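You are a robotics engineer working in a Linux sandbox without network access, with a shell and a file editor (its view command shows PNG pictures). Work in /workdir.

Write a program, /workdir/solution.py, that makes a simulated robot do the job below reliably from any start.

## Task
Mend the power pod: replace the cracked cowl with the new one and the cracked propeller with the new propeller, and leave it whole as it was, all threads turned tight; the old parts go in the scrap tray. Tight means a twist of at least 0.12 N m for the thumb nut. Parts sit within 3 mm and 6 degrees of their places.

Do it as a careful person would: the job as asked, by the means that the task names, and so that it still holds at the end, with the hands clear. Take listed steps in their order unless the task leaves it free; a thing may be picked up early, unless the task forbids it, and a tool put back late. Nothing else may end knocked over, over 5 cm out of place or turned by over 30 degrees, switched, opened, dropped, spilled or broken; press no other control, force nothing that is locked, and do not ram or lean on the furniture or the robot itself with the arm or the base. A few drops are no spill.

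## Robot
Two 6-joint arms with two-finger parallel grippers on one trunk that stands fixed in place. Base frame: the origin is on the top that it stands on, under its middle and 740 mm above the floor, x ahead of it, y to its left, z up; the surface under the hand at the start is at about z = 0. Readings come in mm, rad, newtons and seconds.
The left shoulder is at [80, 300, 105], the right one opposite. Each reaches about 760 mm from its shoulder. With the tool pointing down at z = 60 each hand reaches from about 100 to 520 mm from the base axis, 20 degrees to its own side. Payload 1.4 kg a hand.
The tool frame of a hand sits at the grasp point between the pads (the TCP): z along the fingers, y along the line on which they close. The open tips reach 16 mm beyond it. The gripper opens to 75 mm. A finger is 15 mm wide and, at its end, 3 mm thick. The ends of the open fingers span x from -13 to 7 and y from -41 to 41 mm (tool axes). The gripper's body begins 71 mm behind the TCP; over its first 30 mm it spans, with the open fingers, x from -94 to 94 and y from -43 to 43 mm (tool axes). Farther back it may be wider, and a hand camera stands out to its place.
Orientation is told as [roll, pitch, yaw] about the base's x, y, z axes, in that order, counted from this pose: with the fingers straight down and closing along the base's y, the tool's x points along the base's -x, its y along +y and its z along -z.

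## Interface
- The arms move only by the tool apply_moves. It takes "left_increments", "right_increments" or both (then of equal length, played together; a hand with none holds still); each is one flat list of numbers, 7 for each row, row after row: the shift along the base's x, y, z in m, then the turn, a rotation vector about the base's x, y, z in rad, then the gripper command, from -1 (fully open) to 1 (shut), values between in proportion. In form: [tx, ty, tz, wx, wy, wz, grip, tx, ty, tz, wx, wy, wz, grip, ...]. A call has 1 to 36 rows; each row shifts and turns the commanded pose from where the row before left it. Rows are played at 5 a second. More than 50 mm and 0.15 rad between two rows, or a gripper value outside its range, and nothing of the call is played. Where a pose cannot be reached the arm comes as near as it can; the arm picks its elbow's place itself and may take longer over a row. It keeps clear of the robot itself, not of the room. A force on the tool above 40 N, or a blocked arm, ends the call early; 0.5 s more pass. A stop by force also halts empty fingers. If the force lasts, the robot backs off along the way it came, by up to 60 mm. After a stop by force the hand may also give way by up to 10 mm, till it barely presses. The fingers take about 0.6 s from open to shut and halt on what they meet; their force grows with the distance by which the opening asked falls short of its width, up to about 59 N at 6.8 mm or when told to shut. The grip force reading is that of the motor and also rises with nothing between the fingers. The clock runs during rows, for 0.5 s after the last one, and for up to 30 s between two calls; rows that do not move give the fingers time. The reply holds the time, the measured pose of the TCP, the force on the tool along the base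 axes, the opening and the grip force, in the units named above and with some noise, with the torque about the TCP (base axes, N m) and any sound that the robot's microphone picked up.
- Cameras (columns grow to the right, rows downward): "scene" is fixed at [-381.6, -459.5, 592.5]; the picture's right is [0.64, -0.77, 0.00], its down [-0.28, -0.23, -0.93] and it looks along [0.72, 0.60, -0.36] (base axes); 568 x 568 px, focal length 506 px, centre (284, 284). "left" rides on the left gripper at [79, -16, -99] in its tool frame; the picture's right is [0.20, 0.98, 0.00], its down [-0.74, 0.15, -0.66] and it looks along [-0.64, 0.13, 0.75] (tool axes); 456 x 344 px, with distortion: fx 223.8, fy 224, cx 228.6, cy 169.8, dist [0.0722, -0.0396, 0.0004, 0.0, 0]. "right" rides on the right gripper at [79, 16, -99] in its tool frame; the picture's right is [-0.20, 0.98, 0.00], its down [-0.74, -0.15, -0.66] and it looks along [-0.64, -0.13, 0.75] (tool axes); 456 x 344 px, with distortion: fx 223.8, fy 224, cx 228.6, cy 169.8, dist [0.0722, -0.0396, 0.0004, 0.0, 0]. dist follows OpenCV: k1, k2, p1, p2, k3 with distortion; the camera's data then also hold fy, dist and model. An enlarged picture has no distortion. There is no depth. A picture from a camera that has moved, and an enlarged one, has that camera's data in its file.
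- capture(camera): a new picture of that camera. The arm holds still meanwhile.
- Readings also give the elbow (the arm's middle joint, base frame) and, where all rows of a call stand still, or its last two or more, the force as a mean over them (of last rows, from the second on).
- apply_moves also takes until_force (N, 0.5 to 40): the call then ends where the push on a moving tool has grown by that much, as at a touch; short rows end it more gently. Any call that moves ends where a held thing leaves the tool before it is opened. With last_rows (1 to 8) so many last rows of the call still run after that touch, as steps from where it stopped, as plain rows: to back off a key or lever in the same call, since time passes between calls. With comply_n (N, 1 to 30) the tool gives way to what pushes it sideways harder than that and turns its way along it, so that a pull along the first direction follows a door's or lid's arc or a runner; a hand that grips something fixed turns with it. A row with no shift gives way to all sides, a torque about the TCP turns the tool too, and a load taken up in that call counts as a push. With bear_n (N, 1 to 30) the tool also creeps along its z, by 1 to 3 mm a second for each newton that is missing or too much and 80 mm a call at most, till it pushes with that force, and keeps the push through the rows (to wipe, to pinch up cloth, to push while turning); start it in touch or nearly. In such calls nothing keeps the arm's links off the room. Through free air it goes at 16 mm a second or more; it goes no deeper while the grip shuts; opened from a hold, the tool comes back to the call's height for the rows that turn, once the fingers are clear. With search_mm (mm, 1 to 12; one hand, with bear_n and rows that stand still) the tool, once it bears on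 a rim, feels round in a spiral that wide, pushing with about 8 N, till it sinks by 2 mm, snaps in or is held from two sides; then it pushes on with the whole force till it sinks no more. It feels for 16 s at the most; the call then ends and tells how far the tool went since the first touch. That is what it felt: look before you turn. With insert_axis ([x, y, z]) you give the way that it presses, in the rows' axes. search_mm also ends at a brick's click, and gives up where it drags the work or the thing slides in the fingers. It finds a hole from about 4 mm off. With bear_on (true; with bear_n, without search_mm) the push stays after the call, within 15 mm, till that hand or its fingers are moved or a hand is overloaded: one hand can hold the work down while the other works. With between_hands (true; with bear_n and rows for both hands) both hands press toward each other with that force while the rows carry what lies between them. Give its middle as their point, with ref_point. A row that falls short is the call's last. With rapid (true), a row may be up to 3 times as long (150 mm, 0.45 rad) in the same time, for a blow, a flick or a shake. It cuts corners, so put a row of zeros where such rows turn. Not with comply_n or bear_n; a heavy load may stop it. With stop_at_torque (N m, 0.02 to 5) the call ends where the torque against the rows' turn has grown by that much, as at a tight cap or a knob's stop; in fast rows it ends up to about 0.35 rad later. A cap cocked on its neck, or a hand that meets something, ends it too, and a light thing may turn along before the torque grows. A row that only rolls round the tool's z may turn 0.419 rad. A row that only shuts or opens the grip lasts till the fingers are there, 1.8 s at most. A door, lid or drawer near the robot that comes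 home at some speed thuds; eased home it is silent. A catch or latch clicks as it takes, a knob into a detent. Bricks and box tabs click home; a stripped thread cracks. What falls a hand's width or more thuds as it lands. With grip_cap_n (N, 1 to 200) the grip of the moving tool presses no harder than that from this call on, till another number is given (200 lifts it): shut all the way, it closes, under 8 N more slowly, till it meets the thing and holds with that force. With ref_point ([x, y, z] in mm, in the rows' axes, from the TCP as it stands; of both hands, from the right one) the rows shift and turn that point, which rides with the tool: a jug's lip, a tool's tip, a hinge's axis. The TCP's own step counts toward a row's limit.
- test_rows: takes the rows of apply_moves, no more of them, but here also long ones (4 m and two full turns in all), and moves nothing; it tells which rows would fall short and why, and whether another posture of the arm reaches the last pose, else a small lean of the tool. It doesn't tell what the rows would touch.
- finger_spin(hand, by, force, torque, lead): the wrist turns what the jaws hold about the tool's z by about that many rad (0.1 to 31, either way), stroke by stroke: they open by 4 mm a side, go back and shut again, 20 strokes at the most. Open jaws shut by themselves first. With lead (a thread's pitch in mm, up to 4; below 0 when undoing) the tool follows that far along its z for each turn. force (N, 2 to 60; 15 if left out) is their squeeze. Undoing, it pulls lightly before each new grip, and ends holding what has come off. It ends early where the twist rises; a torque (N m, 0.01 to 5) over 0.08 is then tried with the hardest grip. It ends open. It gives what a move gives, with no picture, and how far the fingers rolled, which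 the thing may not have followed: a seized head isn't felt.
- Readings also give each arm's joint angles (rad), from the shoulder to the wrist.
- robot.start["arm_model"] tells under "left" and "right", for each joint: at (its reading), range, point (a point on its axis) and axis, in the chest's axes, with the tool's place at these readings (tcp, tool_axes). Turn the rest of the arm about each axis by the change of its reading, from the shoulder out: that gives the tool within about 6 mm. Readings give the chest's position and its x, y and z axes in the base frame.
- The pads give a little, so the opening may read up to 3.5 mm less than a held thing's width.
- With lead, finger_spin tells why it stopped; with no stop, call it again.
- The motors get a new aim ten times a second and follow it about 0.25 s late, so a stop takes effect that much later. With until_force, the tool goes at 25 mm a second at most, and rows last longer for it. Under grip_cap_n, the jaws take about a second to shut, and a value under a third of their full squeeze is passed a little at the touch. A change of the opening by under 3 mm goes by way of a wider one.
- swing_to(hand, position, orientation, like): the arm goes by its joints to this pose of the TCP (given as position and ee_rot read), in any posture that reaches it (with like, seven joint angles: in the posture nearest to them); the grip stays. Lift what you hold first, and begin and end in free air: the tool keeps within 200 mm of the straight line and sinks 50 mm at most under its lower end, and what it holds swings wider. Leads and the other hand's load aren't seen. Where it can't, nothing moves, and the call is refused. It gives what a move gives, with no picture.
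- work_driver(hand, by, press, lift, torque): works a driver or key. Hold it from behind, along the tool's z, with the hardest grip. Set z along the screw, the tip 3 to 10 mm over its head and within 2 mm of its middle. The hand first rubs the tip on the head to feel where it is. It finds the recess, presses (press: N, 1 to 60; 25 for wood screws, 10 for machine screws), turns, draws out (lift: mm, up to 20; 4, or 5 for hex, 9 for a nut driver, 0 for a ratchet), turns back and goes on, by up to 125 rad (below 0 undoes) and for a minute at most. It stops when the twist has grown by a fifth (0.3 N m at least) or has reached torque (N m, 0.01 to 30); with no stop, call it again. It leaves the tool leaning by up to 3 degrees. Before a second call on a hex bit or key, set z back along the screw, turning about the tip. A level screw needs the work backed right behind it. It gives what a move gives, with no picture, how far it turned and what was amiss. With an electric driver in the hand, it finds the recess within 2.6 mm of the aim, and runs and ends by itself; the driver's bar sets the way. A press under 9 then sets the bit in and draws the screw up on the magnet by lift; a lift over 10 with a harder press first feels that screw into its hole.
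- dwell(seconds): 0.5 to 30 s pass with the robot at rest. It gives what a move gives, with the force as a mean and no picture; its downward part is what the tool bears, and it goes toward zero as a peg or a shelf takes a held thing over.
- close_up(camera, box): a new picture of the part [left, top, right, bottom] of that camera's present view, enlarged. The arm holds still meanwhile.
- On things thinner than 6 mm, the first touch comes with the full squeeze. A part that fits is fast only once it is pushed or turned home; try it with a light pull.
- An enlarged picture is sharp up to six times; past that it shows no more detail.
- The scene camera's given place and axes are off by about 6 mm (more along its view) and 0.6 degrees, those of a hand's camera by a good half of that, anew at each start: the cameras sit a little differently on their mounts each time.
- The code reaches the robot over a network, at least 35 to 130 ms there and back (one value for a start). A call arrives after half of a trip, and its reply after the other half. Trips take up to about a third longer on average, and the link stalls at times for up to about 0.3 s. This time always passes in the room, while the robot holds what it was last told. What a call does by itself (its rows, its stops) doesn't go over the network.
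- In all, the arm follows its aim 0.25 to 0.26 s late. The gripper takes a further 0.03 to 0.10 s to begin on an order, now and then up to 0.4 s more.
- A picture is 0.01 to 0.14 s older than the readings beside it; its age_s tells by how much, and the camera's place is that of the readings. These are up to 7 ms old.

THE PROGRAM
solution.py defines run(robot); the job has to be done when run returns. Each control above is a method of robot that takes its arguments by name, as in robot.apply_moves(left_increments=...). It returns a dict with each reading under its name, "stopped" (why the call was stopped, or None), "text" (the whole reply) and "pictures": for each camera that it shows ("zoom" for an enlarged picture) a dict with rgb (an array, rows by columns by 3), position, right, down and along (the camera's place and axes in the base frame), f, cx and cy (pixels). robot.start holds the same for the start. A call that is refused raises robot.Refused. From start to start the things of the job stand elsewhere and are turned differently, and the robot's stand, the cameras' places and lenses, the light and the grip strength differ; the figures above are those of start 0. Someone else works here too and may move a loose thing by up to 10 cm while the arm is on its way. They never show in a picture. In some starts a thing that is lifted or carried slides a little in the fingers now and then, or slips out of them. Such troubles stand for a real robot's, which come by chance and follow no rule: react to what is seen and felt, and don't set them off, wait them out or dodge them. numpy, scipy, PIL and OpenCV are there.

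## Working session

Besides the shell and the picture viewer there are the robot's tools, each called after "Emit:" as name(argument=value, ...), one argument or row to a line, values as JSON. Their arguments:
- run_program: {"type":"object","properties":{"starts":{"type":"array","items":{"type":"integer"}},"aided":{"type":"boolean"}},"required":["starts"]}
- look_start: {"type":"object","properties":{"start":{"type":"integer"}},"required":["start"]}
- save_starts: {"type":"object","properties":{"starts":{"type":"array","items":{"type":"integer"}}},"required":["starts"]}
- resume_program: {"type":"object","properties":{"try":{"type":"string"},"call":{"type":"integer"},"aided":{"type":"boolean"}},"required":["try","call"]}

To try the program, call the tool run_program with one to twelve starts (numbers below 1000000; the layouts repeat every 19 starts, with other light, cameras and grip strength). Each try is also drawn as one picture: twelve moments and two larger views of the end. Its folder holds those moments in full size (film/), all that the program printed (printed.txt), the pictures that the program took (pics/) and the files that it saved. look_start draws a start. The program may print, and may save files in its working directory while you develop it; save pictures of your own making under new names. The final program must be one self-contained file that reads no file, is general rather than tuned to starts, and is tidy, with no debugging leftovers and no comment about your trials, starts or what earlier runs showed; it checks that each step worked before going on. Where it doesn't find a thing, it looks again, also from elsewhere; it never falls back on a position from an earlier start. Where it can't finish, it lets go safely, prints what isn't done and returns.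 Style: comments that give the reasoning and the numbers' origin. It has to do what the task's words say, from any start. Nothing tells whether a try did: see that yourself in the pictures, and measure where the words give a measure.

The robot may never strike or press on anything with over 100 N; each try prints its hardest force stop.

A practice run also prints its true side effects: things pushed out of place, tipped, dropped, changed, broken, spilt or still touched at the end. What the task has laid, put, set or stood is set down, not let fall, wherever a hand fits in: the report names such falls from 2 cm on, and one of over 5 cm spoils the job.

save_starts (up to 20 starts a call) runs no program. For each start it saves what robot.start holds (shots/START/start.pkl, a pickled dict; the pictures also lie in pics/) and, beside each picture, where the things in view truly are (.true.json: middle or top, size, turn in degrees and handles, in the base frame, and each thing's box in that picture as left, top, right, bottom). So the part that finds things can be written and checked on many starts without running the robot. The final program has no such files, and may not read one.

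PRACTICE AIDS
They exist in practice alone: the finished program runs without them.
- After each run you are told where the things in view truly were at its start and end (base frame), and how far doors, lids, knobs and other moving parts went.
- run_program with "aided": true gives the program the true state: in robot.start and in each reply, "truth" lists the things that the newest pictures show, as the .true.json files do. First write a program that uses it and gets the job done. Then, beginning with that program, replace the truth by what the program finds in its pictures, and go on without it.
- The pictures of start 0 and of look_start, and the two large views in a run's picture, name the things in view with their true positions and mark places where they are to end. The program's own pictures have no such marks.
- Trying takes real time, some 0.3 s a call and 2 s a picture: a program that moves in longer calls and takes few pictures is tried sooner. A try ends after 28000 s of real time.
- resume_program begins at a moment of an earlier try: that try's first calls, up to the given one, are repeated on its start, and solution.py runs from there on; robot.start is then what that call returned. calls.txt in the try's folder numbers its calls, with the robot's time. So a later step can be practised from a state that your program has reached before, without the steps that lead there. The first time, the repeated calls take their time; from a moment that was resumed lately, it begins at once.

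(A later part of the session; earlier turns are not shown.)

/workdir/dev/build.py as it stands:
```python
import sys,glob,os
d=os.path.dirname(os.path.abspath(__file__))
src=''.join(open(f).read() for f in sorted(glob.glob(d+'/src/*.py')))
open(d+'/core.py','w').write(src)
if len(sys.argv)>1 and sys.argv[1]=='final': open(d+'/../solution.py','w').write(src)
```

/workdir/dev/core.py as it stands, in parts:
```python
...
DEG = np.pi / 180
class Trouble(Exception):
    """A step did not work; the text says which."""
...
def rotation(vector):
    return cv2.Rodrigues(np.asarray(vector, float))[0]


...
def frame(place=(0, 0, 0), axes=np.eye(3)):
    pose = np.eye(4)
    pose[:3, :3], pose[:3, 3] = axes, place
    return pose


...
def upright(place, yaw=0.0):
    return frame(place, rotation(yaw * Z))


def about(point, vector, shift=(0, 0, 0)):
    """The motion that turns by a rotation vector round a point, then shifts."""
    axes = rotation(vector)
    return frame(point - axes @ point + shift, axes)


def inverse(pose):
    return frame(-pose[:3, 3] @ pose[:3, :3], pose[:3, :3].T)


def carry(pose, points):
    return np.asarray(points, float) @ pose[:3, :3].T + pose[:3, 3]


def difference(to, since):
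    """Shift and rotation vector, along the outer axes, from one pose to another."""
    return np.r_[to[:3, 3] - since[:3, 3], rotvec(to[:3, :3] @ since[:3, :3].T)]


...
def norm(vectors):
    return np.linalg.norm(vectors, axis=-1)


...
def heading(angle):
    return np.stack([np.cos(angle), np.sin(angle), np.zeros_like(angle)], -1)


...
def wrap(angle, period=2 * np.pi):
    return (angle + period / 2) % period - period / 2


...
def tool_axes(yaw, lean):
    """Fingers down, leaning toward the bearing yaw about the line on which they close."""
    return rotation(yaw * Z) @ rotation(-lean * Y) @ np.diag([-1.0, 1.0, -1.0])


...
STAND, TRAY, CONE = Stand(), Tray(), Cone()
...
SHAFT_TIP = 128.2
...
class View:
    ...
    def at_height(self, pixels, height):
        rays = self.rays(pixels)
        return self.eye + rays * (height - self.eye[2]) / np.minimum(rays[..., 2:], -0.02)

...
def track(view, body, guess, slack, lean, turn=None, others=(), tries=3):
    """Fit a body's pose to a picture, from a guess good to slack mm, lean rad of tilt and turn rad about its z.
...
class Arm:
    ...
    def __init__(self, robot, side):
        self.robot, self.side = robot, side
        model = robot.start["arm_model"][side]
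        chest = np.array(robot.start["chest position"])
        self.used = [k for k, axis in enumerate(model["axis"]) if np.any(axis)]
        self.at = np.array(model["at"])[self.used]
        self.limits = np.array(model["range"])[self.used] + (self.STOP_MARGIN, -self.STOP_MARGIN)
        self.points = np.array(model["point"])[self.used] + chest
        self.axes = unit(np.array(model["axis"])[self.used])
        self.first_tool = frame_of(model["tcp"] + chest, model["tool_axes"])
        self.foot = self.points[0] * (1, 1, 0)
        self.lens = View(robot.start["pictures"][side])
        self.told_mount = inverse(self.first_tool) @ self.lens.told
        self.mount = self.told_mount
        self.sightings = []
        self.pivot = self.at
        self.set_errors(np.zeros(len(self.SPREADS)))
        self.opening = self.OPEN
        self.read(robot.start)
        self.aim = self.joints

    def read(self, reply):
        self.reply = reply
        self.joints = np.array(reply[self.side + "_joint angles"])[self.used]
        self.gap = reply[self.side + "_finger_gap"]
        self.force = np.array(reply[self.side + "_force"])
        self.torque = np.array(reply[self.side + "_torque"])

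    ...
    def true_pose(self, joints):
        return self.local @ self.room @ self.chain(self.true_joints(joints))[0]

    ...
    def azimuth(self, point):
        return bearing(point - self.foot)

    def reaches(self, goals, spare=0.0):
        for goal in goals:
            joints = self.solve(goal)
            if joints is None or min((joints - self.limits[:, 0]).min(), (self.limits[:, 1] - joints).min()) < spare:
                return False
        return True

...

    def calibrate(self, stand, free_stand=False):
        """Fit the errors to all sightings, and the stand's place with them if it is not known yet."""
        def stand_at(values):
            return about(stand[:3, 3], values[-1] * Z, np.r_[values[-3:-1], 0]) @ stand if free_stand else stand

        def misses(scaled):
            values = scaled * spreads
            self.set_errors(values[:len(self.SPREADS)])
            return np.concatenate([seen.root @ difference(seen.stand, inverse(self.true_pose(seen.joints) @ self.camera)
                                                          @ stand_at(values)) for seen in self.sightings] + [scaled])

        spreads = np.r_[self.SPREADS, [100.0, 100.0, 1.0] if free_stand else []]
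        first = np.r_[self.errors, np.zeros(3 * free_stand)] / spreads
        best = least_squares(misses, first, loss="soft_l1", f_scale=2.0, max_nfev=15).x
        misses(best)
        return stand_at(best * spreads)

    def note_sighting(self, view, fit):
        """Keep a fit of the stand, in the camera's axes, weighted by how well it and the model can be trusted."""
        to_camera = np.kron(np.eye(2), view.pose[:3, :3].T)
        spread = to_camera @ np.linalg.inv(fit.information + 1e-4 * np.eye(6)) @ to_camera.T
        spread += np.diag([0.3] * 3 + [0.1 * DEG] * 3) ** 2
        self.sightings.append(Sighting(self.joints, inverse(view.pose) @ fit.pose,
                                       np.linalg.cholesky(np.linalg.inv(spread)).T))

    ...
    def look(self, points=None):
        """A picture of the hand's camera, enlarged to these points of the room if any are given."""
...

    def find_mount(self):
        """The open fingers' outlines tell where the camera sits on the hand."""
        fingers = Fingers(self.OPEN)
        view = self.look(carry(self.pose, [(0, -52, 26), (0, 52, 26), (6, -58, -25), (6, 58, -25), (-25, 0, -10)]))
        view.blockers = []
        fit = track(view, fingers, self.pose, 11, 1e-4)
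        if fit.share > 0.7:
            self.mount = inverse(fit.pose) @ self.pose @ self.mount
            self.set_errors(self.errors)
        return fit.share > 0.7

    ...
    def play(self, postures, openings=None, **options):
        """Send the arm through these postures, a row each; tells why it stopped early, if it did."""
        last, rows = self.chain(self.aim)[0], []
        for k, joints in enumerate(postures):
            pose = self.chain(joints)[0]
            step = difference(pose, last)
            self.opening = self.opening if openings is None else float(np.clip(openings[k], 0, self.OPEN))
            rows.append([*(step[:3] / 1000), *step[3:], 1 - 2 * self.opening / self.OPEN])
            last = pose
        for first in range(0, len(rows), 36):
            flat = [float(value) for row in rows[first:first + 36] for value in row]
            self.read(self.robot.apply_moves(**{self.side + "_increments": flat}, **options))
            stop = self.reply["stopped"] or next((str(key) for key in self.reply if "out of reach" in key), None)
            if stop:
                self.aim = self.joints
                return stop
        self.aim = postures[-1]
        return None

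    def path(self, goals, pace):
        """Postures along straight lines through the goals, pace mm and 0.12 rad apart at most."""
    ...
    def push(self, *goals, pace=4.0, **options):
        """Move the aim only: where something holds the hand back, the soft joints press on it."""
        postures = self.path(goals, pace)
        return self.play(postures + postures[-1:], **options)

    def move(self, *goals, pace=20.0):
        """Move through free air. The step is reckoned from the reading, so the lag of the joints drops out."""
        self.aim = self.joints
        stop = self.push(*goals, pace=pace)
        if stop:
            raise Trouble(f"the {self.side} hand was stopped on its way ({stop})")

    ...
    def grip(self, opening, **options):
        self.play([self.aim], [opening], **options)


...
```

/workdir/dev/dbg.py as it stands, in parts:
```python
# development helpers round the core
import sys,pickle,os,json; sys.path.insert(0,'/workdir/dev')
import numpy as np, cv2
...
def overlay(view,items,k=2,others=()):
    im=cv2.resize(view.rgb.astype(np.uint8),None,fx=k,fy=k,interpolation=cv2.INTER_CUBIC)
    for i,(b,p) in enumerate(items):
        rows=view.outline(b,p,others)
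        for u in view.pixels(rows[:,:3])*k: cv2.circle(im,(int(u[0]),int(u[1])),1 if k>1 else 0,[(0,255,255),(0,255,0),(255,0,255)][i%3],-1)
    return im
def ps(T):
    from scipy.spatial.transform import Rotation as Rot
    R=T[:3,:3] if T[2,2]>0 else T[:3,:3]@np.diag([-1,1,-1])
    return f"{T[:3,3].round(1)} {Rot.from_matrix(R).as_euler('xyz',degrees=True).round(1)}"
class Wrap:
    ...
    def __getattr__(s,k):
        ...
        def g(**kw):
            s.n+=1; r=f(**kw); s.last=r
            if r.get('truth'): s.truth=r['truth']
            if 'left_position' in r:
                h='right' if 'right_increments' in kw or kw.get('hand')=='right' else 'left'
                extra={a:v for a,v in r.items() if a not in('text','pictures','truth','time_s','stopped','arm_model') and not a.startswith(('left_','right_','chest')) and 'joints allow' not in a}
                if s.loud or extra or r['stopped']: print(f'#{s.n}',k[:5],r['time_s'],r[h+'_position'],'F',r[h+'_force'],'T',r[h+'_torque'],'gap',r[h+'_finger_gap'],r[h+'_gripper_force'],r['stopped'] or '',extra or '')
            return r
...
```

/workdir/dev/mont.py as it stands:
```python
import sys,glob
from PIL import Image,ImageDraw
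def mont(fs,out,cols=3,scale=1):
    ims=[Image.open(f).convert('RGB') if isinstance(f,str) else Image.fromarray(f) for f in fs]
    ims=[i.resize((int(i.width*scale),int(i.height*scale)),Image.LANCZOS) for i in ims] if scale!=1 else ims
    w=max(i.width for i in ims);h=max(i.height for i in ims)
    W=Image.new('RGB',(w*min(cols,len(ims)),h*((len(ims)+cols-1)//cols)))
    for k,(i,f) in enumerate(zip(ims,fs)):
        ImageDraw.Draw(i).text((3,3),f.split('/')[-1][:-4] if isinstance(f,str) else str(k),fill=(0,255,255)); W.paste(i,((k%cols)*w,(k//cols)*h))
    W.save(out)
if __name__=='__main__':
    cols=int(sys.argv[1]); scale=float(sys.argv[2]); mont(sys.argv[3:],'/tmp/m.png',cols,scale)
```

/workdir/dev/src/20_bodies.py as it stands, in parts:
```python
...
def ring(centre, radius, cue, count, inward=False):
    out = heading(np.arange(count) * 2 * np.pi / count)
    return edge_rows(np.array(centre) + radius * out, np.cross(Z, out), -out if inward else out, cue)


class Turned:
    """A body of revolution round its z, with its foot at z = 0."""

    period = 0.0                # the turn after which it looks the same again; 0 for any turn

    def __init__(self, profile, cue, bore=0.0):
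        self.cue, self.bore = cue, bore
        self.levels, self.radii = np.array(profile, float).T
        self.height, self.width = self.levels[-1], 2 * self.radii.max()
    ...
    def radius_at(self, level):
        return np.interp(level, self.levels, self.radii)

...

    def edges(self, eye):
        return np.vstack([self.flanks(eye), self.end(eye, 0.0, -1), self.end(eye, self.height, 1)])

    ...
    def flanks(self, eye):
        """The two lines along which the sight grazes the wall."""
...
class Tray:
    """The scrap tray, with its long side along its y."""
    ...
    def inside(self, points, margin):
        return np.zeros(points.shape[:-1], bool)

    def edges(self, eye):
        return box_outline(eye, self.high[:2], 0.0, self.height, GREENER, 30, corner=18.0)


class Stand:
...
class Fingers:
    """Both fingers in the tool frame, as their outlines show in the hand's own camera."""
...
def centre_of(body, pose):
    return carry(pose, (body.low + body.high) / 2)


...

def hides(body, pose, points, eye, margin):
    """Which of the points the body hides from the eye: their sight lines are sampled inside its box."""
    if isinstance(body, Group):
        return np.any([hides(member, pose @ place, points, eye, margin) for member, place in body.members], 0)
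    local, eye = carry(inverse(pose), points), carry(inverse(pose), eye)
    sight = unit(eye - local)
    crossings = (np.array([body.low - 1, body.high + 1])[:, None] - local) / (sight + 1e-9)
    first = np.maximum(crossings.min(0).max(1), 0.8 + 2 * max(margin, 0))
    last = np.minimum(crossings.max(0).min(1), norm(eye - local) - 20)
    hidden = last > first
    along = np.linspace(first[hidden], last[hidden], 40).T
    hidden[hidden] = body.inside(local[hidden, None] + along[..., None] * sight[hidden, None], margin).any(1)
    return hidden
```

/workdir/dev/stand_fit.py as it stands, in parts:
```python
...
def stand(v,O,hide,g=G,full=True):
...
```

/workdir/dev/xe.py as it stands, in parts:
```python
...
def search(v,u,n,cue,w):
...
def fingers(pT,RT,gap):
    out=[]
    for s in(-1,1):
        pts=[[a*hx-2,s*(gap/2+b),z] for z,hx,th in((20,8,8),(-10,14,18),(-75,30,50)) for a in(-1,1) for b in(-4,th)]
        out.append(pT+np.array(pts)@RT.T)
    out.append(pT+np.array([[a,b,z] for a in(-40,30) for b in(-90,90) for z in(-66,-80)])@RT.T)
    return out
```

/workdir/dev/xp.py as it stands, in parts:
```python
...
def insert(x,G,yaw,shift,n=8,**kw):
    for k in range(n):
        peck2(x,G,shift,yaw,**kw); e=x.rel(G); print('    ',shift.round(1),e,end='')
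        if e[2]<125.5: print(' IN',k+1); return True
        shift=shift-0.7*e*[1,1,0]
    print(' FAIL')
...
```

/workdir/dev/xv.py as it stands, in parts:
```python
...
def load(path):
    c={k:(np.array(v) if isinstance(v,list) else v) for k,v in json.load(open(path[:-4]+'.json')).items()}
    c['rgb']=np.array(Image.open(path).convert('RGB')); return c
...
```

```bash
cd /workdir/dev; python3 - <<'E'
def sub(f,a,b,n=1):
    s=open('src/'+f).read(); assert a in s,(f,a); open('src/'+f,'w').write(s.replace(a,b,n))
s=open('src/20_bodies.py').read()
a=s.index('def distance_to('); b=s.index('def hides(body')
s=s[:a]+'''def distance_to(body, pose, points):
    """How far the nearest of the points is beside the upright body or above it."""
    return body.distance(carry(inverse(pose), points)).min()


'''+s[b:]
open('src/20_bodies.py','w').write(s)
sub('20_bodies.py','''class Turned:''','''def box_distance(points, half, top):
    return np.maximum((abs(points[..., :2]) - half).max(-1), points[..., 2] - top)


class Turned:''')
sub('20_bodies.py','''    def edges(self, eye):
        return np.vstack([self.flanks(eye), self.end(eye, 0.0, -1), self.end(eye, self.height, 1)])''','''    def distance(self, points):
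        return np.maximum(norm(points[..., :2]) - self.width / 2, points[..., 2] - self.height)

    def edges(self, eye):
        return np.vstack([self.flanks(eye), self.end(eye, 0.0, -1), self.end(eye, self.height, 1)])''')
sub('20_bodies.py','''    def edges(self, eye):
        along = np.r_''','''    def distance(self, points):
        return box_distance(points, self.high[:2], self.height)

    def edges(self, eye):
        along = np.r_''')
sub('20_bodies.py','''        return np.zeros(points.shape[:-1], bool)
''','''        return np.zeros(points.shape[:-1], bool)

    def distance(self, points):
        """From its wall, which is 3 mm thick."""
        return np.maximum(abs((abs(points[..., :2]) - self.high[:2] + 1.5).max(-1)) - 1.5, points[..., 2] - self.height)
''')
sub('20_bodies.py','''    def edges(self, eye):
        return np.vstack([*(ring(self.SCREWS''','''    def distance(self, points):
        return np.minimum(box_distance(points, self.BOARD, self.BOARD_TOP), box_distance(points, self.PLATE, self.PLATE_TOP))

    def edges(self, eye):
        return np.vstack([*(ring(self.SCREWS''')
sub('50_bench.py','''        self.pose = None

''','''        self.pose = None

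    @property
    def flat(self):
        return self.level < 5

    @property
    def opening(self):
        """Of the fingers round it. Those round a hub stay narrow enough to land on the propeller's rest, 32 mm wide."""
        return self.body.width + (9 if isinstance(self.body, Propeller) else 16)

    @property
    def headroom(self):
        """How far the hand rises from its grip till the fingertips are clear of it and the camera sees it whole."""
        return max(30, self.body.height - self.level + 10)

    def fills(self, gap):
        """Under the full squeeze the gap reads about 1.5 mm less than the part is wide."""
        return abs(2 * self.body.radius_at(self.level) - 1.5 - gap) < 2.5

''')
sub('50_bench.py','''        self.stand = None
        # The cone''','''        self.stand = self.blade_yaw = None
        # The cone''')
sub('50_bench.py','''        # The scene camera is off''','''        blades = self.examine(self.arm, self.old_propeller, self.old_propeller.pose, 6)
        self.blade_yaw = yaw_of(self.stand if blades is None else blades)
        self.old_propeller.pose, self.cone.pose = (self.seated(thing, self.blade_yaw) for thing in (self.old_propeller, self.cone))
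        # The scene camera is off''')
sub('50_bench.py','''    def take_stock(self):''','''    def in_tray(self, point):
        return box_distance(carry(inverse(self.tray.pose), point) * (1, 1, 0), TRAY.high[:2], TRAY.height) < 0

    def take_stock(self):''')
E
cat > src/60_job.py <<'E'


# ---------------------------------------------------------------------- job

class Job(Bench):
    """Takes the pod apart from the top, and builds it up again with the new parts."""

    LEANS = np.radians([0, 4, 8, 12, 16, 20, 25, 30, 35])
    TURNS = np.radians([0, 20, -20, 40, -40, 60, -60, 80, -80, 100, -100])      # of the hand, from facing outward
    OVER_SHAFT = SHAFT_TIP + 6.0
    THREAD = 6.0                # mm, and as many turns: from where the nut takes the thread to where it is tight
    TIGHT = 0.38                # N m: the 0.12 asked for, and well over the 0.15 that friction adds to the reading

    def __init__(self, robot):
        super().__init__(robot)
        self.cluttered = []     # spots that turned out not to be bare
        self.steps = [(self.cone, TABLE), (self.nut, TABLE), (self.washer, TABLE), (self.old_propeller, SCRAP),
                      (self.backplate, TABLE), (self.old_cowl, SCRAP),
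                      (self.new_cowl, POD), (self.backplate, POD), (self.new_propeller, POD), (self.washer, POD),
                      (self.nut, POD), (self.cone, POD)]

    # Planning. A grasp is the pose of the thing in the tool frame.

    @staticmethod
    def gripping(thing, pose, yaw, lean):
        """The tool's pose on a thing. Leaning, the near corner of the fingertips is lowest, so the grip moves toward it."""
        axes, tip = tool_axes(yaw, lean), np.array([5 * np.sin(lean), 0, Fingers.TIP])
        return frame(pose[:3, 3] + (thing.level + (Fingers.NEAR - tip[0]) * np.sin(lean)) * Z - axes @ tip, axes)

    def plan(self, thing, destination):
        """The grasp with the least lean by which the hand can both take the thing and deliver it."""
        outward = self.arm.azimuth(thing.pose[:3, 3])
        # Scrap gets some lean to spare, which is reach in case the tray is moved off meanwhile.
        for lean in self.LEANS[self.LEANS > 15 * DEG if destination == SCRAP and thing.place == POD else slice(None)]:
            yaws = outward + self.TURNS
            if isinstance(thing.body, Propeller):
                # The blades pass out between the fingers; there is room for 17 degrees of skew if need be.
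                skews = (0, 17, -17) if lean > 18 * DEG else (0,)
                yaws = [yaw_of(thing.pose) + (side + skew) * DEG for skew in skews for side in (90, -90)]
            for yaw in yaws:
                grasp = inverse(self.gripping(thing, thing.pose, yaw, lean)) @ thing.pose
                if self.workable(thing, thing.place, thing.pose, grasp):
                    if next(self.places(thing, destination, grasp), None) is not None:
                        return grasp
                    if not thing.body.period:
                        break
        raise Trouble(f"the {self.arm.name} hand has no way to get the {thing} {destination}")

    def workable(self, thing, place, pose, grasp):
        """Whether the hand can go straight down to the thing at this pose and up again."""
        arm, tool = self.arm, pose @ inverse(grasp)
        if place == POD:
            return arm.reaches([lifted(tool, 3)], 0.01) and self.turn_on_shaft(thing, pose, grasp) is not None
        points = carry(tool, Fingers(thing.opening).hull())
        if pose is not thing.pose:
            body = thing.body
            points = np.vstack([points, carry(pose, list(product(body.high[0] * np.r_[-1, 1], np.linspace(-1, 1, 15) * body.high[1], [0])))])
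        return (all(distance_to(*other, points) > 4 for other in self.bodies(but=thing))
                and arm.reaches([lifted(tool, -10), lifted(tool, thing.headroom)]) and arm.clear_of_itself(tool, thing.opening))

    def turn_on_shaft(self, thing, pose, grasp):
        """The turn from its seat in which a part can pass the shaft's tip. Lean gains height only to a hand that faces outward."""
        tool, axis = pose @ inverse(grasp), pose[:3, 3]
        aside = wrap(yaw_of(tool) - self.arm.azimuth(axis))
        for turn in -aside * np.linspace(0, 1, 4) if isinstance(thing.body, Propeller) else [0.0]:
            if self.arm.reaches([about(axis, turn * Z, (self.OVER_SHAFT - thing.seat) * Z) @ tool], 0.045):
                return turn
        return None

    def places(self, thing, destination, grasp):
        """The poses that a thing so gripped can be given at its destination, best first."""
        arm = self.arm
        if destination == POD:
            spots = [self.seated(thing, self.blade_yaw)]
        elif destination == SCRAP:
            # The propeller lies along one side of the tray, and the cowl stands beside it.
            across, along = (38, (0,)) if thing.body.period else (20, (-65, 0, 65))
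            spots = [self.tray.pose @ frame((x, y, Tray.FLOOR)) for x in (-across, across) for y in along]
            spots.sort(key=lambda spot: abs(norm(spot[:3, 3] - arm.foot) - 320))
        else:
            spots = self.parking(thing)
        for spot in spots:
            point = spot[:3, 3]
            yaws = arm.azimuth(point) - yaw_of(inverse(grasp)) + self.TURNS
            if thing.body.period and destination != TABLE:
                yaws = sorted(yaw_of(spot) + np.r_[0, np.pi], key=lambda yaw: abs(wrap(yaw - yaws[0])))
            for yaw in yaws:
                if all(norm(point - other) > 45 for other in self.cluttered) and self.workable(thing, destination, upright(point, yaw), grasp):
                    yield upright(point, yaw)

    def parking(self, thing):
        """Spots of the table near the pod with room round them; no farther out than 260 mm, to keep off what stands behind."""
        others, costs = self.bodies(but=thing), []
        for radius, angle in product((185, 210, 235, 260), np.radians(range(-70, 71, 7))):
            point = self.arm.foot + radius * heading(angle)
            room = min(distance_to(*other, point[None]) for other in others) - thing.body.width / 2
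            if room > 25 and not self.in_tray(point):
                costs.append((norm(point - self.stand[:3, 3]) + 4 * max(55 - room, 0) + max(220 - radius, 0), tuple(point)))
        return [frame(point) for _, point in sorted(costs)[:25]]

    # Taking

    def fetch(self, thing, destination):
        """Go over the thing, look at it once more (it may have been moved), grip it and lift it clear."""
        for _ in range(5):
            arm, expected = self.arm, thing.pose
            grasp = self.plan(thing, destination)
            tool = expected @ inverse(grasp)
            arm.travel(arm.at_height(tool, tool[2, 3] + thing.headroom), thing.opening)
            self.locate(thing)
            moved = difference(thing.pose, expected)
            if self.arm is arm and norm(moved[:3]) < 12 and norm(moved[3:]) < 6 * DEG and norm((arm.pose - tool)[:2, 3]) < 15:
                break
            self.use(arm)
        else:
            raise Trouble(f"the {thing} is not where it is sought")
        tool, was = thing.pose @ inverse(grasp), thing.place
        if thing.flat and was != POD:
            # Resting the fingertips beside a flat part tells its height better than the picture does.
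            floor = lifted(tool, -thing.level)
            arm.move(lifted(floor, 8), pace=8)
            over = arm.touch_down(floor)
            if over > 4.5:
                raise Trouble(f"the fingers came down on the {thing}")
            thing.pose = lifted(thing.pose, over)
            arm.push(lifted(floor, over + 1.2))
        else:
            arm.move(arm.at_height(tool, tool[2, 3] + 7), pace=8)
            arm.move(tool, pace=4)
        arm.grip(0)
        self.take_hold(thing)
        if was == POD:
            turn = self.turn_on_shaft(thing, thing.pose, grasp) or 0.0
            turned = about(thing.pose[:3, 3], turn * Z, 2 * Z) @ tool
            self.lift(turned, lifted(turned, self.OVER_SHAFT - thing.seat - 2))
        else:
            self.lift(lifted(arm.pose, 12), lifted(arm.pose, thing.headroom))

    def locate(self, thing):
        """Bring the thing's pose up to date from just above it."""
        if thing.place == POD:
            self.sight_pod()
            seen = self.examine(self.arm, thing, thing.pose, 5) if thing.body.period else None
            thing.pose = thing.pose if seen is None else self.seated(thing, yaw_of(seen))
            return
        seen = self.examine(self.arm, thing, thing.pose, 18)
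        self.search(thing) if seen is None else self.note(thing, seen)

    def take_hold(self, thing):
        arm = self.arm
        if not thing.fills(arm.gap):
            raise Trouble(f"the fingers did not close on the {thing}")
        arm.held, arm.grasp, thing.place = thing, inverse(arm.pose) @ thing.pose, HAND
        arm.grasp[1, 3] = 0         # the fingers have centred it

    def lift(self, *goals):
        arm = self.arm
        arm.push(*goals, pace=6)
        if not arm.held.fills(arm.gap) or goals[-1][2, 3] - arm.pose[2, 3] > 5:
            raise Trouble(f"the {arm.held} did not come up")

    def check_hold(self):
        """See how the thing sits in the fingers now, for it may have slid."""
        arm = self.arm
        thing, body, guess = arm.held, arm.held.body, arm.pose @ arm.grasp
        if not thing.fills(arm.gap):
            raise Trouble(f"the {thing} is out of the fingers")
        half = max(body.width / 2 + 7, 30 if body.period else 0)
        view = arm.look(carry(guess, list(product((-half, half), (-half, half), (-6, body.height + 6)))))
        view.blockers = [(Fingers(body.width + 1), arm.pose)]
        fit = track(view, body, guess, 4, 2 * DEG, 3 * DEG if body.period else None)
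        if fit.share < 0.6:
            # Between two pads a thing can slide along them and tip about the line on which they close.
            tipped = [about(arm.pose[:3, 3], angle * arm.pose[:3, 1]) @ guess for angle in np.radians([-16, -8, 0, 8, 16])]
            fit = best([fit, *(track(view, body, pose, 12, 4 * DEG, 6 * DEG if body.period else None) for pose in tipped)])
        if fit.share < 0.4:
            raise Trouble(f"the {thing} cannot be made out in the fingers")
        sunk = (fit.pose[:3, 3] - guess[:3, 3]) @ guess[:3, 2]
        arm.grasp = inverse(arm.pose) @ fit.pose
        if thing.flat and abs(sunk) < 3:
            self.correct_height(-sunk)

    def correct_height(self, rise):
        """A picture tells a part's direction finely but its distance only to 3 mm; a height known by touch settles that."""
        arm = self.arm
        sight = centre_of(arm.held.body, arm.grasp) - arm.camera[:3, 3]
        arm.grasp = frame(sight * rise / (sight @ arm.grasp[:3, 2])) @ arm.grasp

    # Putting down

    def set_down(self, thing, destination):
        """Stand the thing on a bare spot of the table or in the tray, by touch, and see that it lies there."""
        arm = self.arm
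        if destination == SCRAP:
            self.aimed_at(self.tray.pose[:3, 3])
            self.locate(self.tray)
        for pose in self.places(thing, destination, arm.grasp):
            tool = pose @ inverse(arm.grasp)
            arm.travel(arm.at_height(tool, tool[2, 3] + 115))
            if destination == SCRAP or self.is_bare(pose[:3, 3], thing.body.width / 2 + 22):
                break
            self.cluttered.append(pose[:3, 3])
        else:
            raise Trouble(f"there is no place for the {thing} {destination}")
        self.check_hold()
        tool = pose @ inverse(arm.grasp)
        arm.move(lifted(tool, thing.headroom), lifted(tool, 10))
        if arm.touch_down(tool) > 7:
            raise Trouble(f"the {thing} came down on something")
        thing.floor = pose[2, 3]
        self.release(thing, destination)
        self.locate(thing)
        if destination == SCRAP and not self.in_tray(thing.pose[:3, 3]):
            thing.place = TABLE
            raise Trouble(f"the {thing} did not end in the tray")

    def release(self, thing, place):
        arm = self.arm
        arm.push(lifted(arm.pose, -0.5))
        pose, tool = arm.pose @ arm.grasp, arm.pose
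        arm.grip(min(thing.opening, thing.body.width + 11))
        arm.held, thing.place = None, place
        thing.pose = self.seated(thing, yaw_of(pose)) if place == POD else upright(pose[:3, 3], yaw_of(pose))
        arm.move(arm.at_height(tool, tool[2, 3] + 10), arm.at_height(tool, tool[2, 3] + thing.headroom), pace=10)

    def put_on(self, thing):
        """Bring the part over the shaft, feel it on, press it onto its seat and let go."""
        arm = self.arm
        seat = next(self.places(thing, POD, arm.grasp), None)
        if seat is None:
            raise Trouble(f"the {thing} cannot be put on as it is held")
        over = upright(seat[:3, 3], yaw_of(seat) + self.turn_on_shaft(thing, seat, arm.grasp))
        tool = lifted(over, self.OVER_SHAFT - thing.seat) @ inverse(arm.grasp)
        arm.travel(arm.at_height(tool, tool[2, 3] + 6))
        self.find_shaft(lifted(over, SHAFT_TIP - thing.seat))
        if thing is self.nut:
            seat = lifted(seat, self.THREAD)
        else:
            arm.push(lifted(over, 4) @ inverse(arm.grasp), lifted(seat, 4) @ inverse(arm.grasp), pace=5)
        arm.heard.clear()
        for depth in (6, 8, 11, 14, None):
            if depth is None:
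                raise Trouble(f"the {thing} does not go home")
            self.press(seat, depth, twist=0 if depth == 6 or thing.body.period else 8 * DEG, circle=0 if depth == 6 else 2.0)
            home = (arm.pose @ arm.grasp)[2, 3] - seat[2, 3] < 2.5
            if home and (thing is not self.cone or arm.heard[-1:] == ["snap"]):
                break
        self.release(thing, POD)

    def press(self, pose, depth, twist, circle):
        """Aim the held part that deep past a pose, and there work it to and fro and round a little circle."""
        arm = self.arm
        phases = np.linspace(0, 1, 11)[1:] * np.pi if circle else []
        shakes = [about(pose[:3, 3], twist * np.sin(2 * phase) * Z, circle * np.sin(phase) * heading(4 * phase) - phase / 2 * Z)
                  for phase in phases]
        deep = lifted(pose, -depth) @ inverse(arm.grasp)
        arm.push(deep, *(shake @ deep for shake in shakes), *([lifted(deep, -4)] if circle else []))

    def find_shaft(self, tip):
        """Peck at the shaft's tip till the bore takes it. It does from 1.2 mm off, and a move ends about that far astray."""
        arm = self.arm
        outward, shift = rotation(yaw_of(arm.pose) * Z), np.zeros(3)
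        # The pictures are least sure along the sight, so the pecks spread that way first.
        offsets = [(0, 0), (0, 0), (1.3, 0), (-1.3, 0), (0, 0), (0, 1.3), (0, -1.3), (2.5, 0), (0, 0), (-2.5, 0), (1.5, 1.5), (-1.5, -1.5)]
        for count, offset in enumerate(offsets):
            if count % 4 == 0:
                self.check_hold()
                self.sight_pod()
                arm.move(lifted(tip, 4.5) @ inverse(arm.grasp), pace=5)
            aim = frame(outward @ (*offset, 0)) @ tip
            arm.aim = arm.joints
            arm.push(frame(shift + 3 * Z) @ aim @ inverse(arm.grasp))
            self.press(frame(shift) @ aim, 4.7, twist=12 * DEG, circle=1.5)
            off = (arm.pose @ arm.grasp - aim)[:3, 3]
            if off[2] < -4.5:
                return
            shift -= 0.5 * off * (1, 1, 0)
            # Stuck, it rests on the tip's chamfer, which tells its height in the fingers.
            if count % 4 == 0 and abs(off[2] + 0.8) > 1:
                self.correct_height(-0.7 * (off[2] + 0.8))
            arm.push(lifted(tip, 4.5) @ inverse(arm.grasp))
        raise Trouble(f"the {arm.held} does not find the shaft")

    # The thumb nut. The robot's own finger_spin sinks onto the washer here, so the strokes are made by hand.

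    def stroke(self, rise):
        """The grip on the seated nut, and how far the hand can swing to each side of it while rising by so much."""
        seat = self.seated(self.nut)
        for lean, swing in product(self.LEANS, np.radians([100, 88, 76, 64])):
            tool = self.gripping(self.nut, seat, self.arm.azimuth(seat[:3, 3]), lean)
            if self.arm.reaches([about(seat[:3, 3], side * swing * Z, rise * Z) @ tool for side in (-1, 1)]):
                return tool, swing, lean
        raise Trouble("the hand cannot swing round the nut")

    def arc(self, tool, start, end, step):
        """Postures round the shaft between two (angle, rise) pairs."""
        count = int(np.ceil(abs(end[0] - start[0]) / step))
        goals = [about(self.stand[:3, 3], angle * Z, rise * Z) @ tool for angle, rise in np.linspace(start, end, count + 1)[1:]]
        return self.arm.path(goals, 40, turn=0.45)

    def go_to_nut(self, tool, angle):
        arm = self.arm
        arm.travel(arm.at_height(tool, tool[2, 3] + 25), self.nut.opening)
        self.sight_pod()
        arm.move(lifted(tool, 2), pace=6)
        arm.follow(self.arc(tool, (0, 2), (angle, 2), 0.14))

    def unscrew(self):
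        """Undo the nut stroke by stroke, with a light pull after each, till it comes up."""
        arm, nut, axis = self.arm, self.nut, self.stand[:3, 3]
        tool, swing, lean = self.stroke(2 * self.THREAD + 1)
        quick = 0.35 / (1 + lean / (20 * DEG))      # a leaning wrist goes a long way round
        self.go_to_nut(tool, -swing)
        for turns in np.arange(0, 2 * self.THREAD, swing / np.pi):
            start, end = (-swing, min(turns, self.THREAD)), (swing, min(turns + swing / np.pi, self.THREAD))
            arm.move(about(axis, -swing * Z, start[1] * Z) @ tool)
            rows = [arm.aim, *self.arc(tool, start, end, quick if turns else 0.12)]
            arm.follow(rows + rows[-1:], [0] * (len(rows) + 1), rapid=True)
            if not nut.fills(arm.gap):
                raise Trouble("the fingers lost the nut")
            before = arm.pose[2, 3]
            if turns > self.THREAD - 2:
                arm.push(about(axis, swing * Z, (end[1] + 6) * Z) @ tool)
            if arm.pose[2, 3] - before > 3.5:
                nut.pose = lifted(self.seated(nut), self.THREAD + arm.pose[2, 3] - before)
                self.take_hold(nut)
                arm.follow(self.arc(tool, (swing, end[1] + 6), (0, end[1] + 7), 0.14))
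                top = lifted(tool, self.OVER_SHAFT - nut.seat)
                return self.lift(arm.at_height(top, top[2, 3]))
            rows = [arm.aim, *self.arc(tool, end, (-swing, end[1]), quick)]
            arm.follow(rows, [nut.opening] * len(rows), rapid=True)
        raise Trouble("the nut does not come off")

    def tighten(self):
        """Run the nut down, then turn it on in small steps till the twist is there."""
        arm, nut, axis = self.arm, self.nut, self.stand[:3, 3]
        tool, swing, lean = self.stroke(3)
        quick = 0.35 / (1 + lean / (20 * DEG))
        self.go_to_nut(tool, swing)
        for turns in np.arange(0, 2 * self.THREAD, swing / np.pi):
            arm.move(about(axis, swing * Z, Z) @ tool)
            arm.grip(0)
            if not nut.fills(arm.gap):
                raise Trouble("the fingers did not close on the nut")
            # Fingers that slip on a tight nut walk off it, so the last strokes are slow enough to stop in time.
            rows = self.arc(tool, (swing, 0), (-swing, -0.5), quick if turns + swing / np.pi < self.THREAD - 0.7 else 0.11)
            stop = arm.play(rows + rows[-1:], rapid=True, stop_at_torque=0.17)
            if stop and "torque" not in stop:
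                raise Trouble(f"the hand was stopped at the nut ({stop})")
            tight = bool(stop or arm.torque[2] > 0.2) and self.snug()
            if tight:
                arm.push(arm.pose)
            angle = wrap(yaw_of(arm.pose) - yaw_of(tool))
            rows = [arm.aim, *self.arc(tool, (angle, 0), (0 if tight else swing, 1), quick)]
            arm.follow(rows, [nut.opening] * len(rows), rapid=True)
            if tight:
                return arm.move(arm.at_height(tool, tool[2, 3] + nut.headroom), pace=8)
        raise Trouble("the nut does not get tight")

    def snug(self):
        """The wrist gives 1 degree for 0.2 N m, so steps of 1.5 degrees build the twist up gently."""
        arm, start = self.arm, self.arm.pose
        for step in range(1, 11):
            arm.push(about(self.stand[:3, 3], -1.5 * DEG * step * Z) @ start)
            if arm.torque[2] > self.TIGHT:
                return True
        return False

    # The whole

    def transfer(self, thing, destination):
        """Get a thing to its destination; after a mishap, from wherever it has got to."""
        for attempt in range(5):
            try:
                if thing.place != destination:
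                    ends = [thing.pose, {POD: self.stand, SCRAP: self.tray.pose, TABLE: thing.pose}[destination]]
                    self.use(self.arms_for(*(pose[:3, 3] for pose in ends))[0])
                    self.unscrew() if thing is self.nut and thing.place == POD else self.fetch(thing, destination)
                    self.put_on(thing) if destination == POD else self.set_down(thing, destination)
                if thing is self.nut and destination == POD:
                    self.tighten()
                return
            except Trouble as trouble:
                print(f"Trouble with the {thing}: {trouble}.")
                self.recover()
        raise Trouble(f"the {thing} could not be got {destination}")

    def recover(self):
        """Empty the hand safely: what it still holds is set down on the table."""
        arm = self.arm
        thing = arm.held
        if thing and thing.fills(arm.gap):
            pose = arm.pose @ arm.grasp
            if norm((pose - self.stand)[:2, 3]) < 10 and pose[2, 3] < self.OVER_SHAFT:
                arm.push(arm.at_height(arm.pose, arm.pose[2, 3] + self.OVER_SHAFT - pose[2, 3]), pace=6)
            return self.set_down(thing, TABLE)
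        if thing:
            pose = arm.pose @ arm.grasp
            arm.held, thing.place, thing.floor = None, TABLE, 0.0
            thing.pose = upright(pose[:3, 3] * (1, 1, 0), yaw_of(pose))
        arm.grip(min(max(arm.gap + 10, 30), arm.OPEN))

    def work(self):
        self.take_stock()
        while self.steps:
            self.transfer(*self.steps[0])
            print("The {} is {}.".format(*self.steps.pop(0)))
        self.withdraw()


def run(robot):
    job = Job(robot)
    try:
        job.work()
    except Trouble as trouble:
        print(f"Stopped: {trouble}.")
E
cat > harness.py <<'E'
# development harness: logs every fit, pickles the job at each step
import sys,pickle,os,time,traceback; sys.path.insert(0,'/workdir/dev')
import numpy as np, cv2, core
from core import *
from dbg import overlay,ps
from PIL import Image
np.set_printoptions(precision=1,suppress=True,linewidth=200)
LOG=None; SHOTS=[]; T0=time.time()
def log(*a):
    global LOG
    if LOG is None: LOG=open('log.txt','w')
    print(f'[{R.n} {R.t:.0f}s]',*a,file=LOG,flush=True)
class Rb:
    def __init__(s,robot,n=0): s._r=robot; s.n=n; s.start=robot.start; s.Refused=robot.Refused; s.t=0; s.truth=robot.start.get('truth')
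    def __getattr__(s,k):
        if k.startswith('__'): raise AttributeError(k)
        f=getattr(s._r,k)
        def g(**kw):
            s.n+=1; r=f(**kw); s.t=r.get('time_s',s.t)
            if r.get('truth'): s.truth=r['truth']
            if k=='apply_moves':
                h='right' if 'right_increments' in kw else 'left'; rows=len(kw[h+'_increments'])//7
                extra={a:v for a,v in r.items() if a not in('text','pictures','truth','time_s','stopped','arm_model') and not a.startswith(('left_','right_','chest','stopped')) and 'joints allow' not in a}
                fr=[x.name for x in traceback.extract_stack()[:-1] if x.filename.endswith('core.py') and x.name not in('play','follow','work','transfer','<genexpr>')]
                arm=JOB.arms[h=='right']; q=np.array(r[h+'_joint angles'])[arm.used]
                log('    mv','/'.join(fr[-3:]),rows,ps(arm.true_pose(q)),'F',np.array(r[h+'_force']),'Tz',r[h+'_torque'][2],'gap',r[h+'_finger_gap'],r['stopped'] or '',extra or '')
            return r
        return g
    def __getstate__(s): return {'n':s.n}
def true(name):
    for t in R.truth or []:
        if name.split()[-1] in t['name'] and (len(name.split())==1 or name.split()[0] in t['name']) and 'centre' in t and 'rest' not in t['name']: return f"TRUE {t['centre'][:2]} z{t.get('foot_top_z')} yaw {t.get('yaw')} tilt {t.get('tilt')}"
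    return ''
FITS=[]
_track=core.track
def track_(view,body,guess,*a,**k):
    f=_track(view,body,guess,*a,**k); FITS.append((view,body,guess,f,a,k)); return f
core.track=track_
def flush(tag):
    groups={}
    for x in FITS: groups.setdefault(id(x[0]),[]).append(x)
    FITS.clear()
    for g in groups.values():
        v,b,guess,f,a,k=max(g,key=lambda x:x[3].share*x[3].count)
        n=len(SHOTS); SHOTS.append(tag); os.makedirs('fits',exist_ok=True)
        im=overlay(v,[(b,f.pose)],1); cv2.putText(im,f'{n} {tag} {f.share:.2f}',(3,14),0,0.5,(255,0,255),1); Image.fromarray(im).save(f'fits/{n:03d}.jpg',quality=88)
        v2=pickle.loads(pickle.dumps(v)); v2.rgb=v2.rgb.astype(np.uint8); pickle.dump((tag,v2,b,guess,f,a,k),open(f'fits/{n:03d}.pkl','wb'))
        log(f'  fit {n}',tag,f'{f.share:.2f}/{f.count:.0f}',ps(f.pose),'d',difference(f.pose,guess)[:3])
def hook(cls,name,after=None,before=None):
    old=getattr(cls,name)
    def new(self,*a,**k):
        if before: before(self,*a,**k)
        r=None
        try: r=old(self,*a,**k); return r
        finally:
            if after: after(self,r,*a,**k)
    setattr(cls,name,new)
hook(Bench,'examine',lambda s,r,cam,th,*a:(flush(f'ex {cam.name} {th}'),log('   ->',None if r is None else ps(r),true(th.name))))
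hook(Bench,'sight_pod',lambda s,r:flush('pod'))
hook(Arm,'find_mount',lambda s,r:flush('mount'))
hook(Arm,'note_sighting',lambda s,r,*a:flush('cal'))
hook(Bench,'calibrate',lambda s,r:(flush('calfail'),log('CAL',s.arm.name,np.degrees(s.arm.errors[:6]),s.arm.errors[6:9],ps(s.stand))))
hook(Job,'check_hold',lambda s,r:(flush('hold'),s.arm.held and log('   grasp',ps(s.arm.grasp),'room',ps(s.arm.pose@s.arm.grasp),true(s.arm.held.name))))
hook(Job,'plan',lambda s,r,th,d:log('PLAN',th,d,None if r is None else ps(th.pose@inverse(r))))
hook(Job,'stroke',lambda s,r,*a:r and log('STROKE',np.degrees(r[1:])))
hook(Bench,'is_bare',lambda s,r,*a:log('  bare',r,a))
hook(Bench,'likely_places',lambda s,r,cam,th:log('  likely',cam.name,th,[p[:2,3].round() for p in r or []]))
hook(Job,'recover',before=lambda s:log('RECOVER',sys.exc_info()[1]))
def save(s,th,d):
    k=12-len(s.steps); pickle.dump(s,open(f'state{k}.pkl','wb')); log('STEP',k,th,d,f'real {time.time()-T0:.0f}')
    if k>=STOP: raise SystemExit
hook(Job,'transfer',before=save)
STOP=99
def go(robot,state=None,stop=99,main=None):
    global R,JOB,STOP
    STOP=stop; R=Rb(robot)
    try:
        if state:
            JOB=pickle.load(open('/workdir/runs/'+state+'.pkl','rb')); R.n=JOB.scene.robot.n
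            for c in [JOB.scene,*JOB.arms]: c.robot=R
            JOB.take_stock=lambda:None; Job.__getstate__=lambda s:{k:v for k,v in s.__dict__.items() if k!='take_stock'}
        else: JOB=Job(R)
        if main: main(JOB)
        else:
            core.Job=lambda r:JOB; core.run(R)
    except SystemExit: pass
    log('END',f'real {time.time()-T0:.0f}')
E
python3 build.py; python3 -c "import harness"; cat > ../solution.py <<'E'
import sys; sys.path.insert(0,'/workdir/dev')
import harness
def run(robot): harness.go(robot,stop=0)
E
```

```text
(no output)
```

Emit:
run_program(
  starts=[0,5],
  aided=true,
)

```text
start 0: the program crashed; ended at 23 s after 24 calls; force stops 0; side effects: none; picture: runs/028_start0/film.png
truly, at the start (base frame, mm): new cowl middle [375.0, 544.0, 26.0], turned -18.0 degrees; spinner backplate middle [367.0, 305.0, 95.0], turned -90.0 degrees; new propeller middle [254.0, 390.0, 20.0], turned -63.0 degrees; spinner cone middle [367.0, 305.0, 124.0], turned -90.0 degrees; cracked cowl middle [367.0, 305.0, 62.0], turned -90.0 degrees; cracked propeller middle [367.0, 305.0, 103.0], turned -90.0 degrees; scrap top [460.0, 107.0, 4.0], turned -91.0 degrees; red plug middle [434.0, -275.0, 6.0], turned -90.0 degrees; orange plug middle [430.0, -330.0, 6.0], turned -90.0 degrees; red plug middle [434.0, -215.0, 6.0], turned -90.0 degrees; red lead middle [313.0, -245.0, 3.0]; black plug middle [434.0, -160.0, 6.0], turned -90.0 degrees; propeller rest middle [254.0, 390.0, 12.0], turned -63.0 degrees; black lead middle [313.0, -130.0, 3.0]; scrap tray middle [460.0, 107.0, 15.0], turned -91.0 degrees; black plug middle [434.0, -100.0, 6.0], turned -90.0 degrees
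truly, at the end (base frame, mm): new cowl middle [375.0, 544.0, 26.0], turned -18.0 degrees; spinner backplate middle [367.0, 305.0, 95.0], turned -90.0 degrees; new propeller middle [254.0, 390.0, 20.0], turned -63.0 degrees; spinner cone middle [367.0, 305.0, 124.0], turned -90.0 degrees; cracked cowl middle [367.0, 305.0, 62.0], turned -90.0 degrees; cracked propeller middle [367.0, 305.0, 103.0], turned -90.0 degrees; scrap top [460.0, 107.0, 4.0], turned -91.0 degrees; red plug middle [434.0, -275.0, 6.0], turned -90.0 degrees; orange plug middle [430.0, -330.0, 6.0], turned -90.0 degrees; red plug middle [434.0, -215.0, 6.0], turned -90.0 degrees; red lead middle [313.0, -245.0, 3.0]; black plug middle [434.0, -160.0, 6.0], turned -90.0 degrees; propeller rest middle [254.0, 390.0, 12.0], turned -63.0 degrees; black lead middle [313.0, -130.0, 3.0]; black plug middle [434.0, -100.0, 6.0], turned -90.0 degrees; wiring chart middle [699.0, -435.0, 173.0], turned -90.0 degrees
Traceback (most recent call last):
  File "solution.py", line 3, in run
    def run(robot): harness.go(robot,stop=0)
                    ~~~~~~~~~~^^^^^^^^^^^^^^
  File "/workdir/dev/harness.py", line 85, in go
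    core.Job=lambda r:JOB; core.run(R)
                           ~~~~~~~~^^^
  File "/workdir/dev/core.py", line 1553, in run
    job.work()
    ~~~~~~~~^^
  File "/workdir/dev/core.py", line 1545, in work
    self.transfer(*self.steps[0])
    ~~~~~~~~~~~~~^^^^^^^^^^^^^^^^
  File "/workdir/dev/harness.py", line 52, in new
    if before: before(self,*a,**k)
               ~~~~~~^^^^^^^^^^^^^
  File "/workdir/dev/harness.py", line 70, in save
    k=12-len(s.steps); pickle.dump(s,open(f'state{k}.pkl','wb')); log('STEP',k,th,d,f'real {time.time()-T0:.0f}')
                       ~~~~~~~~~~~^^^^^^^^^^^^^^^^^^^^^^^^^^^^^^
_pickle.PicklingError: Can't pickle <class 'core.Job'>: it's not the same object as core.Job

start 5: the program crashed; ended at 27 s after 30 calls; force stops 0; side effects: none; picture: runs/028_start5/film.png
truly, at the start (base frame, mm): new cowl middle [229.0, 68.0, 26.0], turned -41.0 degrees; spinner backplate middle [317.0, 55.0, 95.0], turned -90.0 degrees; new propeller middle [232.0, 280.0, 20.0], turned -73.0 degrees; spinner cone middle [317.0, 55.0, 124.0], turned -90.0 degrees; cracked cowl middle [317.0, 55.0, 62.0], turned -90.0 degrees; cracked propeller middle [317.0, 55.0, 103.0], turned -90.0 degrees; black plug middle [384.0, -350.0, 6.0], turned -90.0 degrees; leaflet middle [532.0, 209.0, 133.0], turned -99.0 degrees; black plug middle [384.0, -410.0, 6.0], turned -90.0 degrees; scrap tray middle [261.0, -240.0, 15.0], turned -93.0 degrees; propeller rest middle [232.0, 280.0, 12.0], turned -73.0 degrees; black lead middle [263.0, -380.0, 3.0]; red plug middle [384.0, -465.0, 6.0], turned -90.0 degrees; red plug middle [384.0, -525.0, 6.0], turned -90.0 degrees; red lead middle [263.0, -495.0, 3.0]
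truly, at the end (base frame, mm): new cowl middle [229.0, 68.0, 26.0], turned -41.0 degrees; spinner backplate middle [317.0, 55.0, 95.0], turned -90.0 degrees; new propeller middle [232.0, 280.0, 20.0], turned -73.0 degrees; spinner cone middle [317.0, 55.0, 124.0], turned -90.0 degrees; cracked cowl middle [317.0, 55.0, 62.0], turned -90.0 degrees; cracked propeller middle [317.0, 55.0, 103.0], turned -90.0 degrees; scrap top [261.0, -240.0, 4.0], turned -93.0 degrees; black plug middle [384.0, -350.0, 6.0], turned -90.0 degrees; black plug middle [384.0, -410.0, 6.0], turned -90.0 degrees; scrap tray middle [261.0, -240.0, 15.0], turned -93.0 degrees; black lead middle [263.0, -380.0, 3.0]; red plug middle [384.0, -465.0, 6.0], turned -90.0 degrees; red plug middle [384.0, -525.0, 6.0], turned -90.0 degrees; red lead middle [263.0, -495.0, 3.0]; propeller rest middle [232.0, 280.0, 12.0], turned -73.0 degrees; orange plug middle [380.0, -580.0, 6.0], turned -90.0 degrees
Traceback (most recent call last):
  File "solution.py", line 3, in run
    def run(robot): harness.go(robot,stop=0)
                    ~~~~~~~~~~^^^^^^^^^^^^^^
  File "/workdir/dev/harness.py", line 85, in go
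    core.Job=lambda r:JOB; core.run(R)
                           ~~~~~~~~^^^
  File "/workdir/dev/core.py", line 1553, in run
    job.work()
    ~~~~~~~~^^
  File "/workdir/dev/core.py", line 1545, in work
    self.transfer(*self.steps[0])
    ~~~~~~~~~~~~~^^^^^^^^^^^^^^^^
  File "/workdir/dev/harness.py", line 52, in new
    if before: before(self,*a,**k)
               ~~~~~~^^^^^^^^^^^^^
  File "/workdir/dev/harness.py", line 70, in save
    k=12-len(s.steps); pickle.dump(s,open(f'state{k}.pkl','wb')); log('STEP',k,th,d,f'real {time.time()-T0:.0f}')
                       ~~~~~~~~~~~^^^^^^^^^^^^^^^^^^^^^^^^^^^^^^
_pickle.PicklingError: Can't pickle <class 'core.Job'>: it's not the same object as core.Job
```

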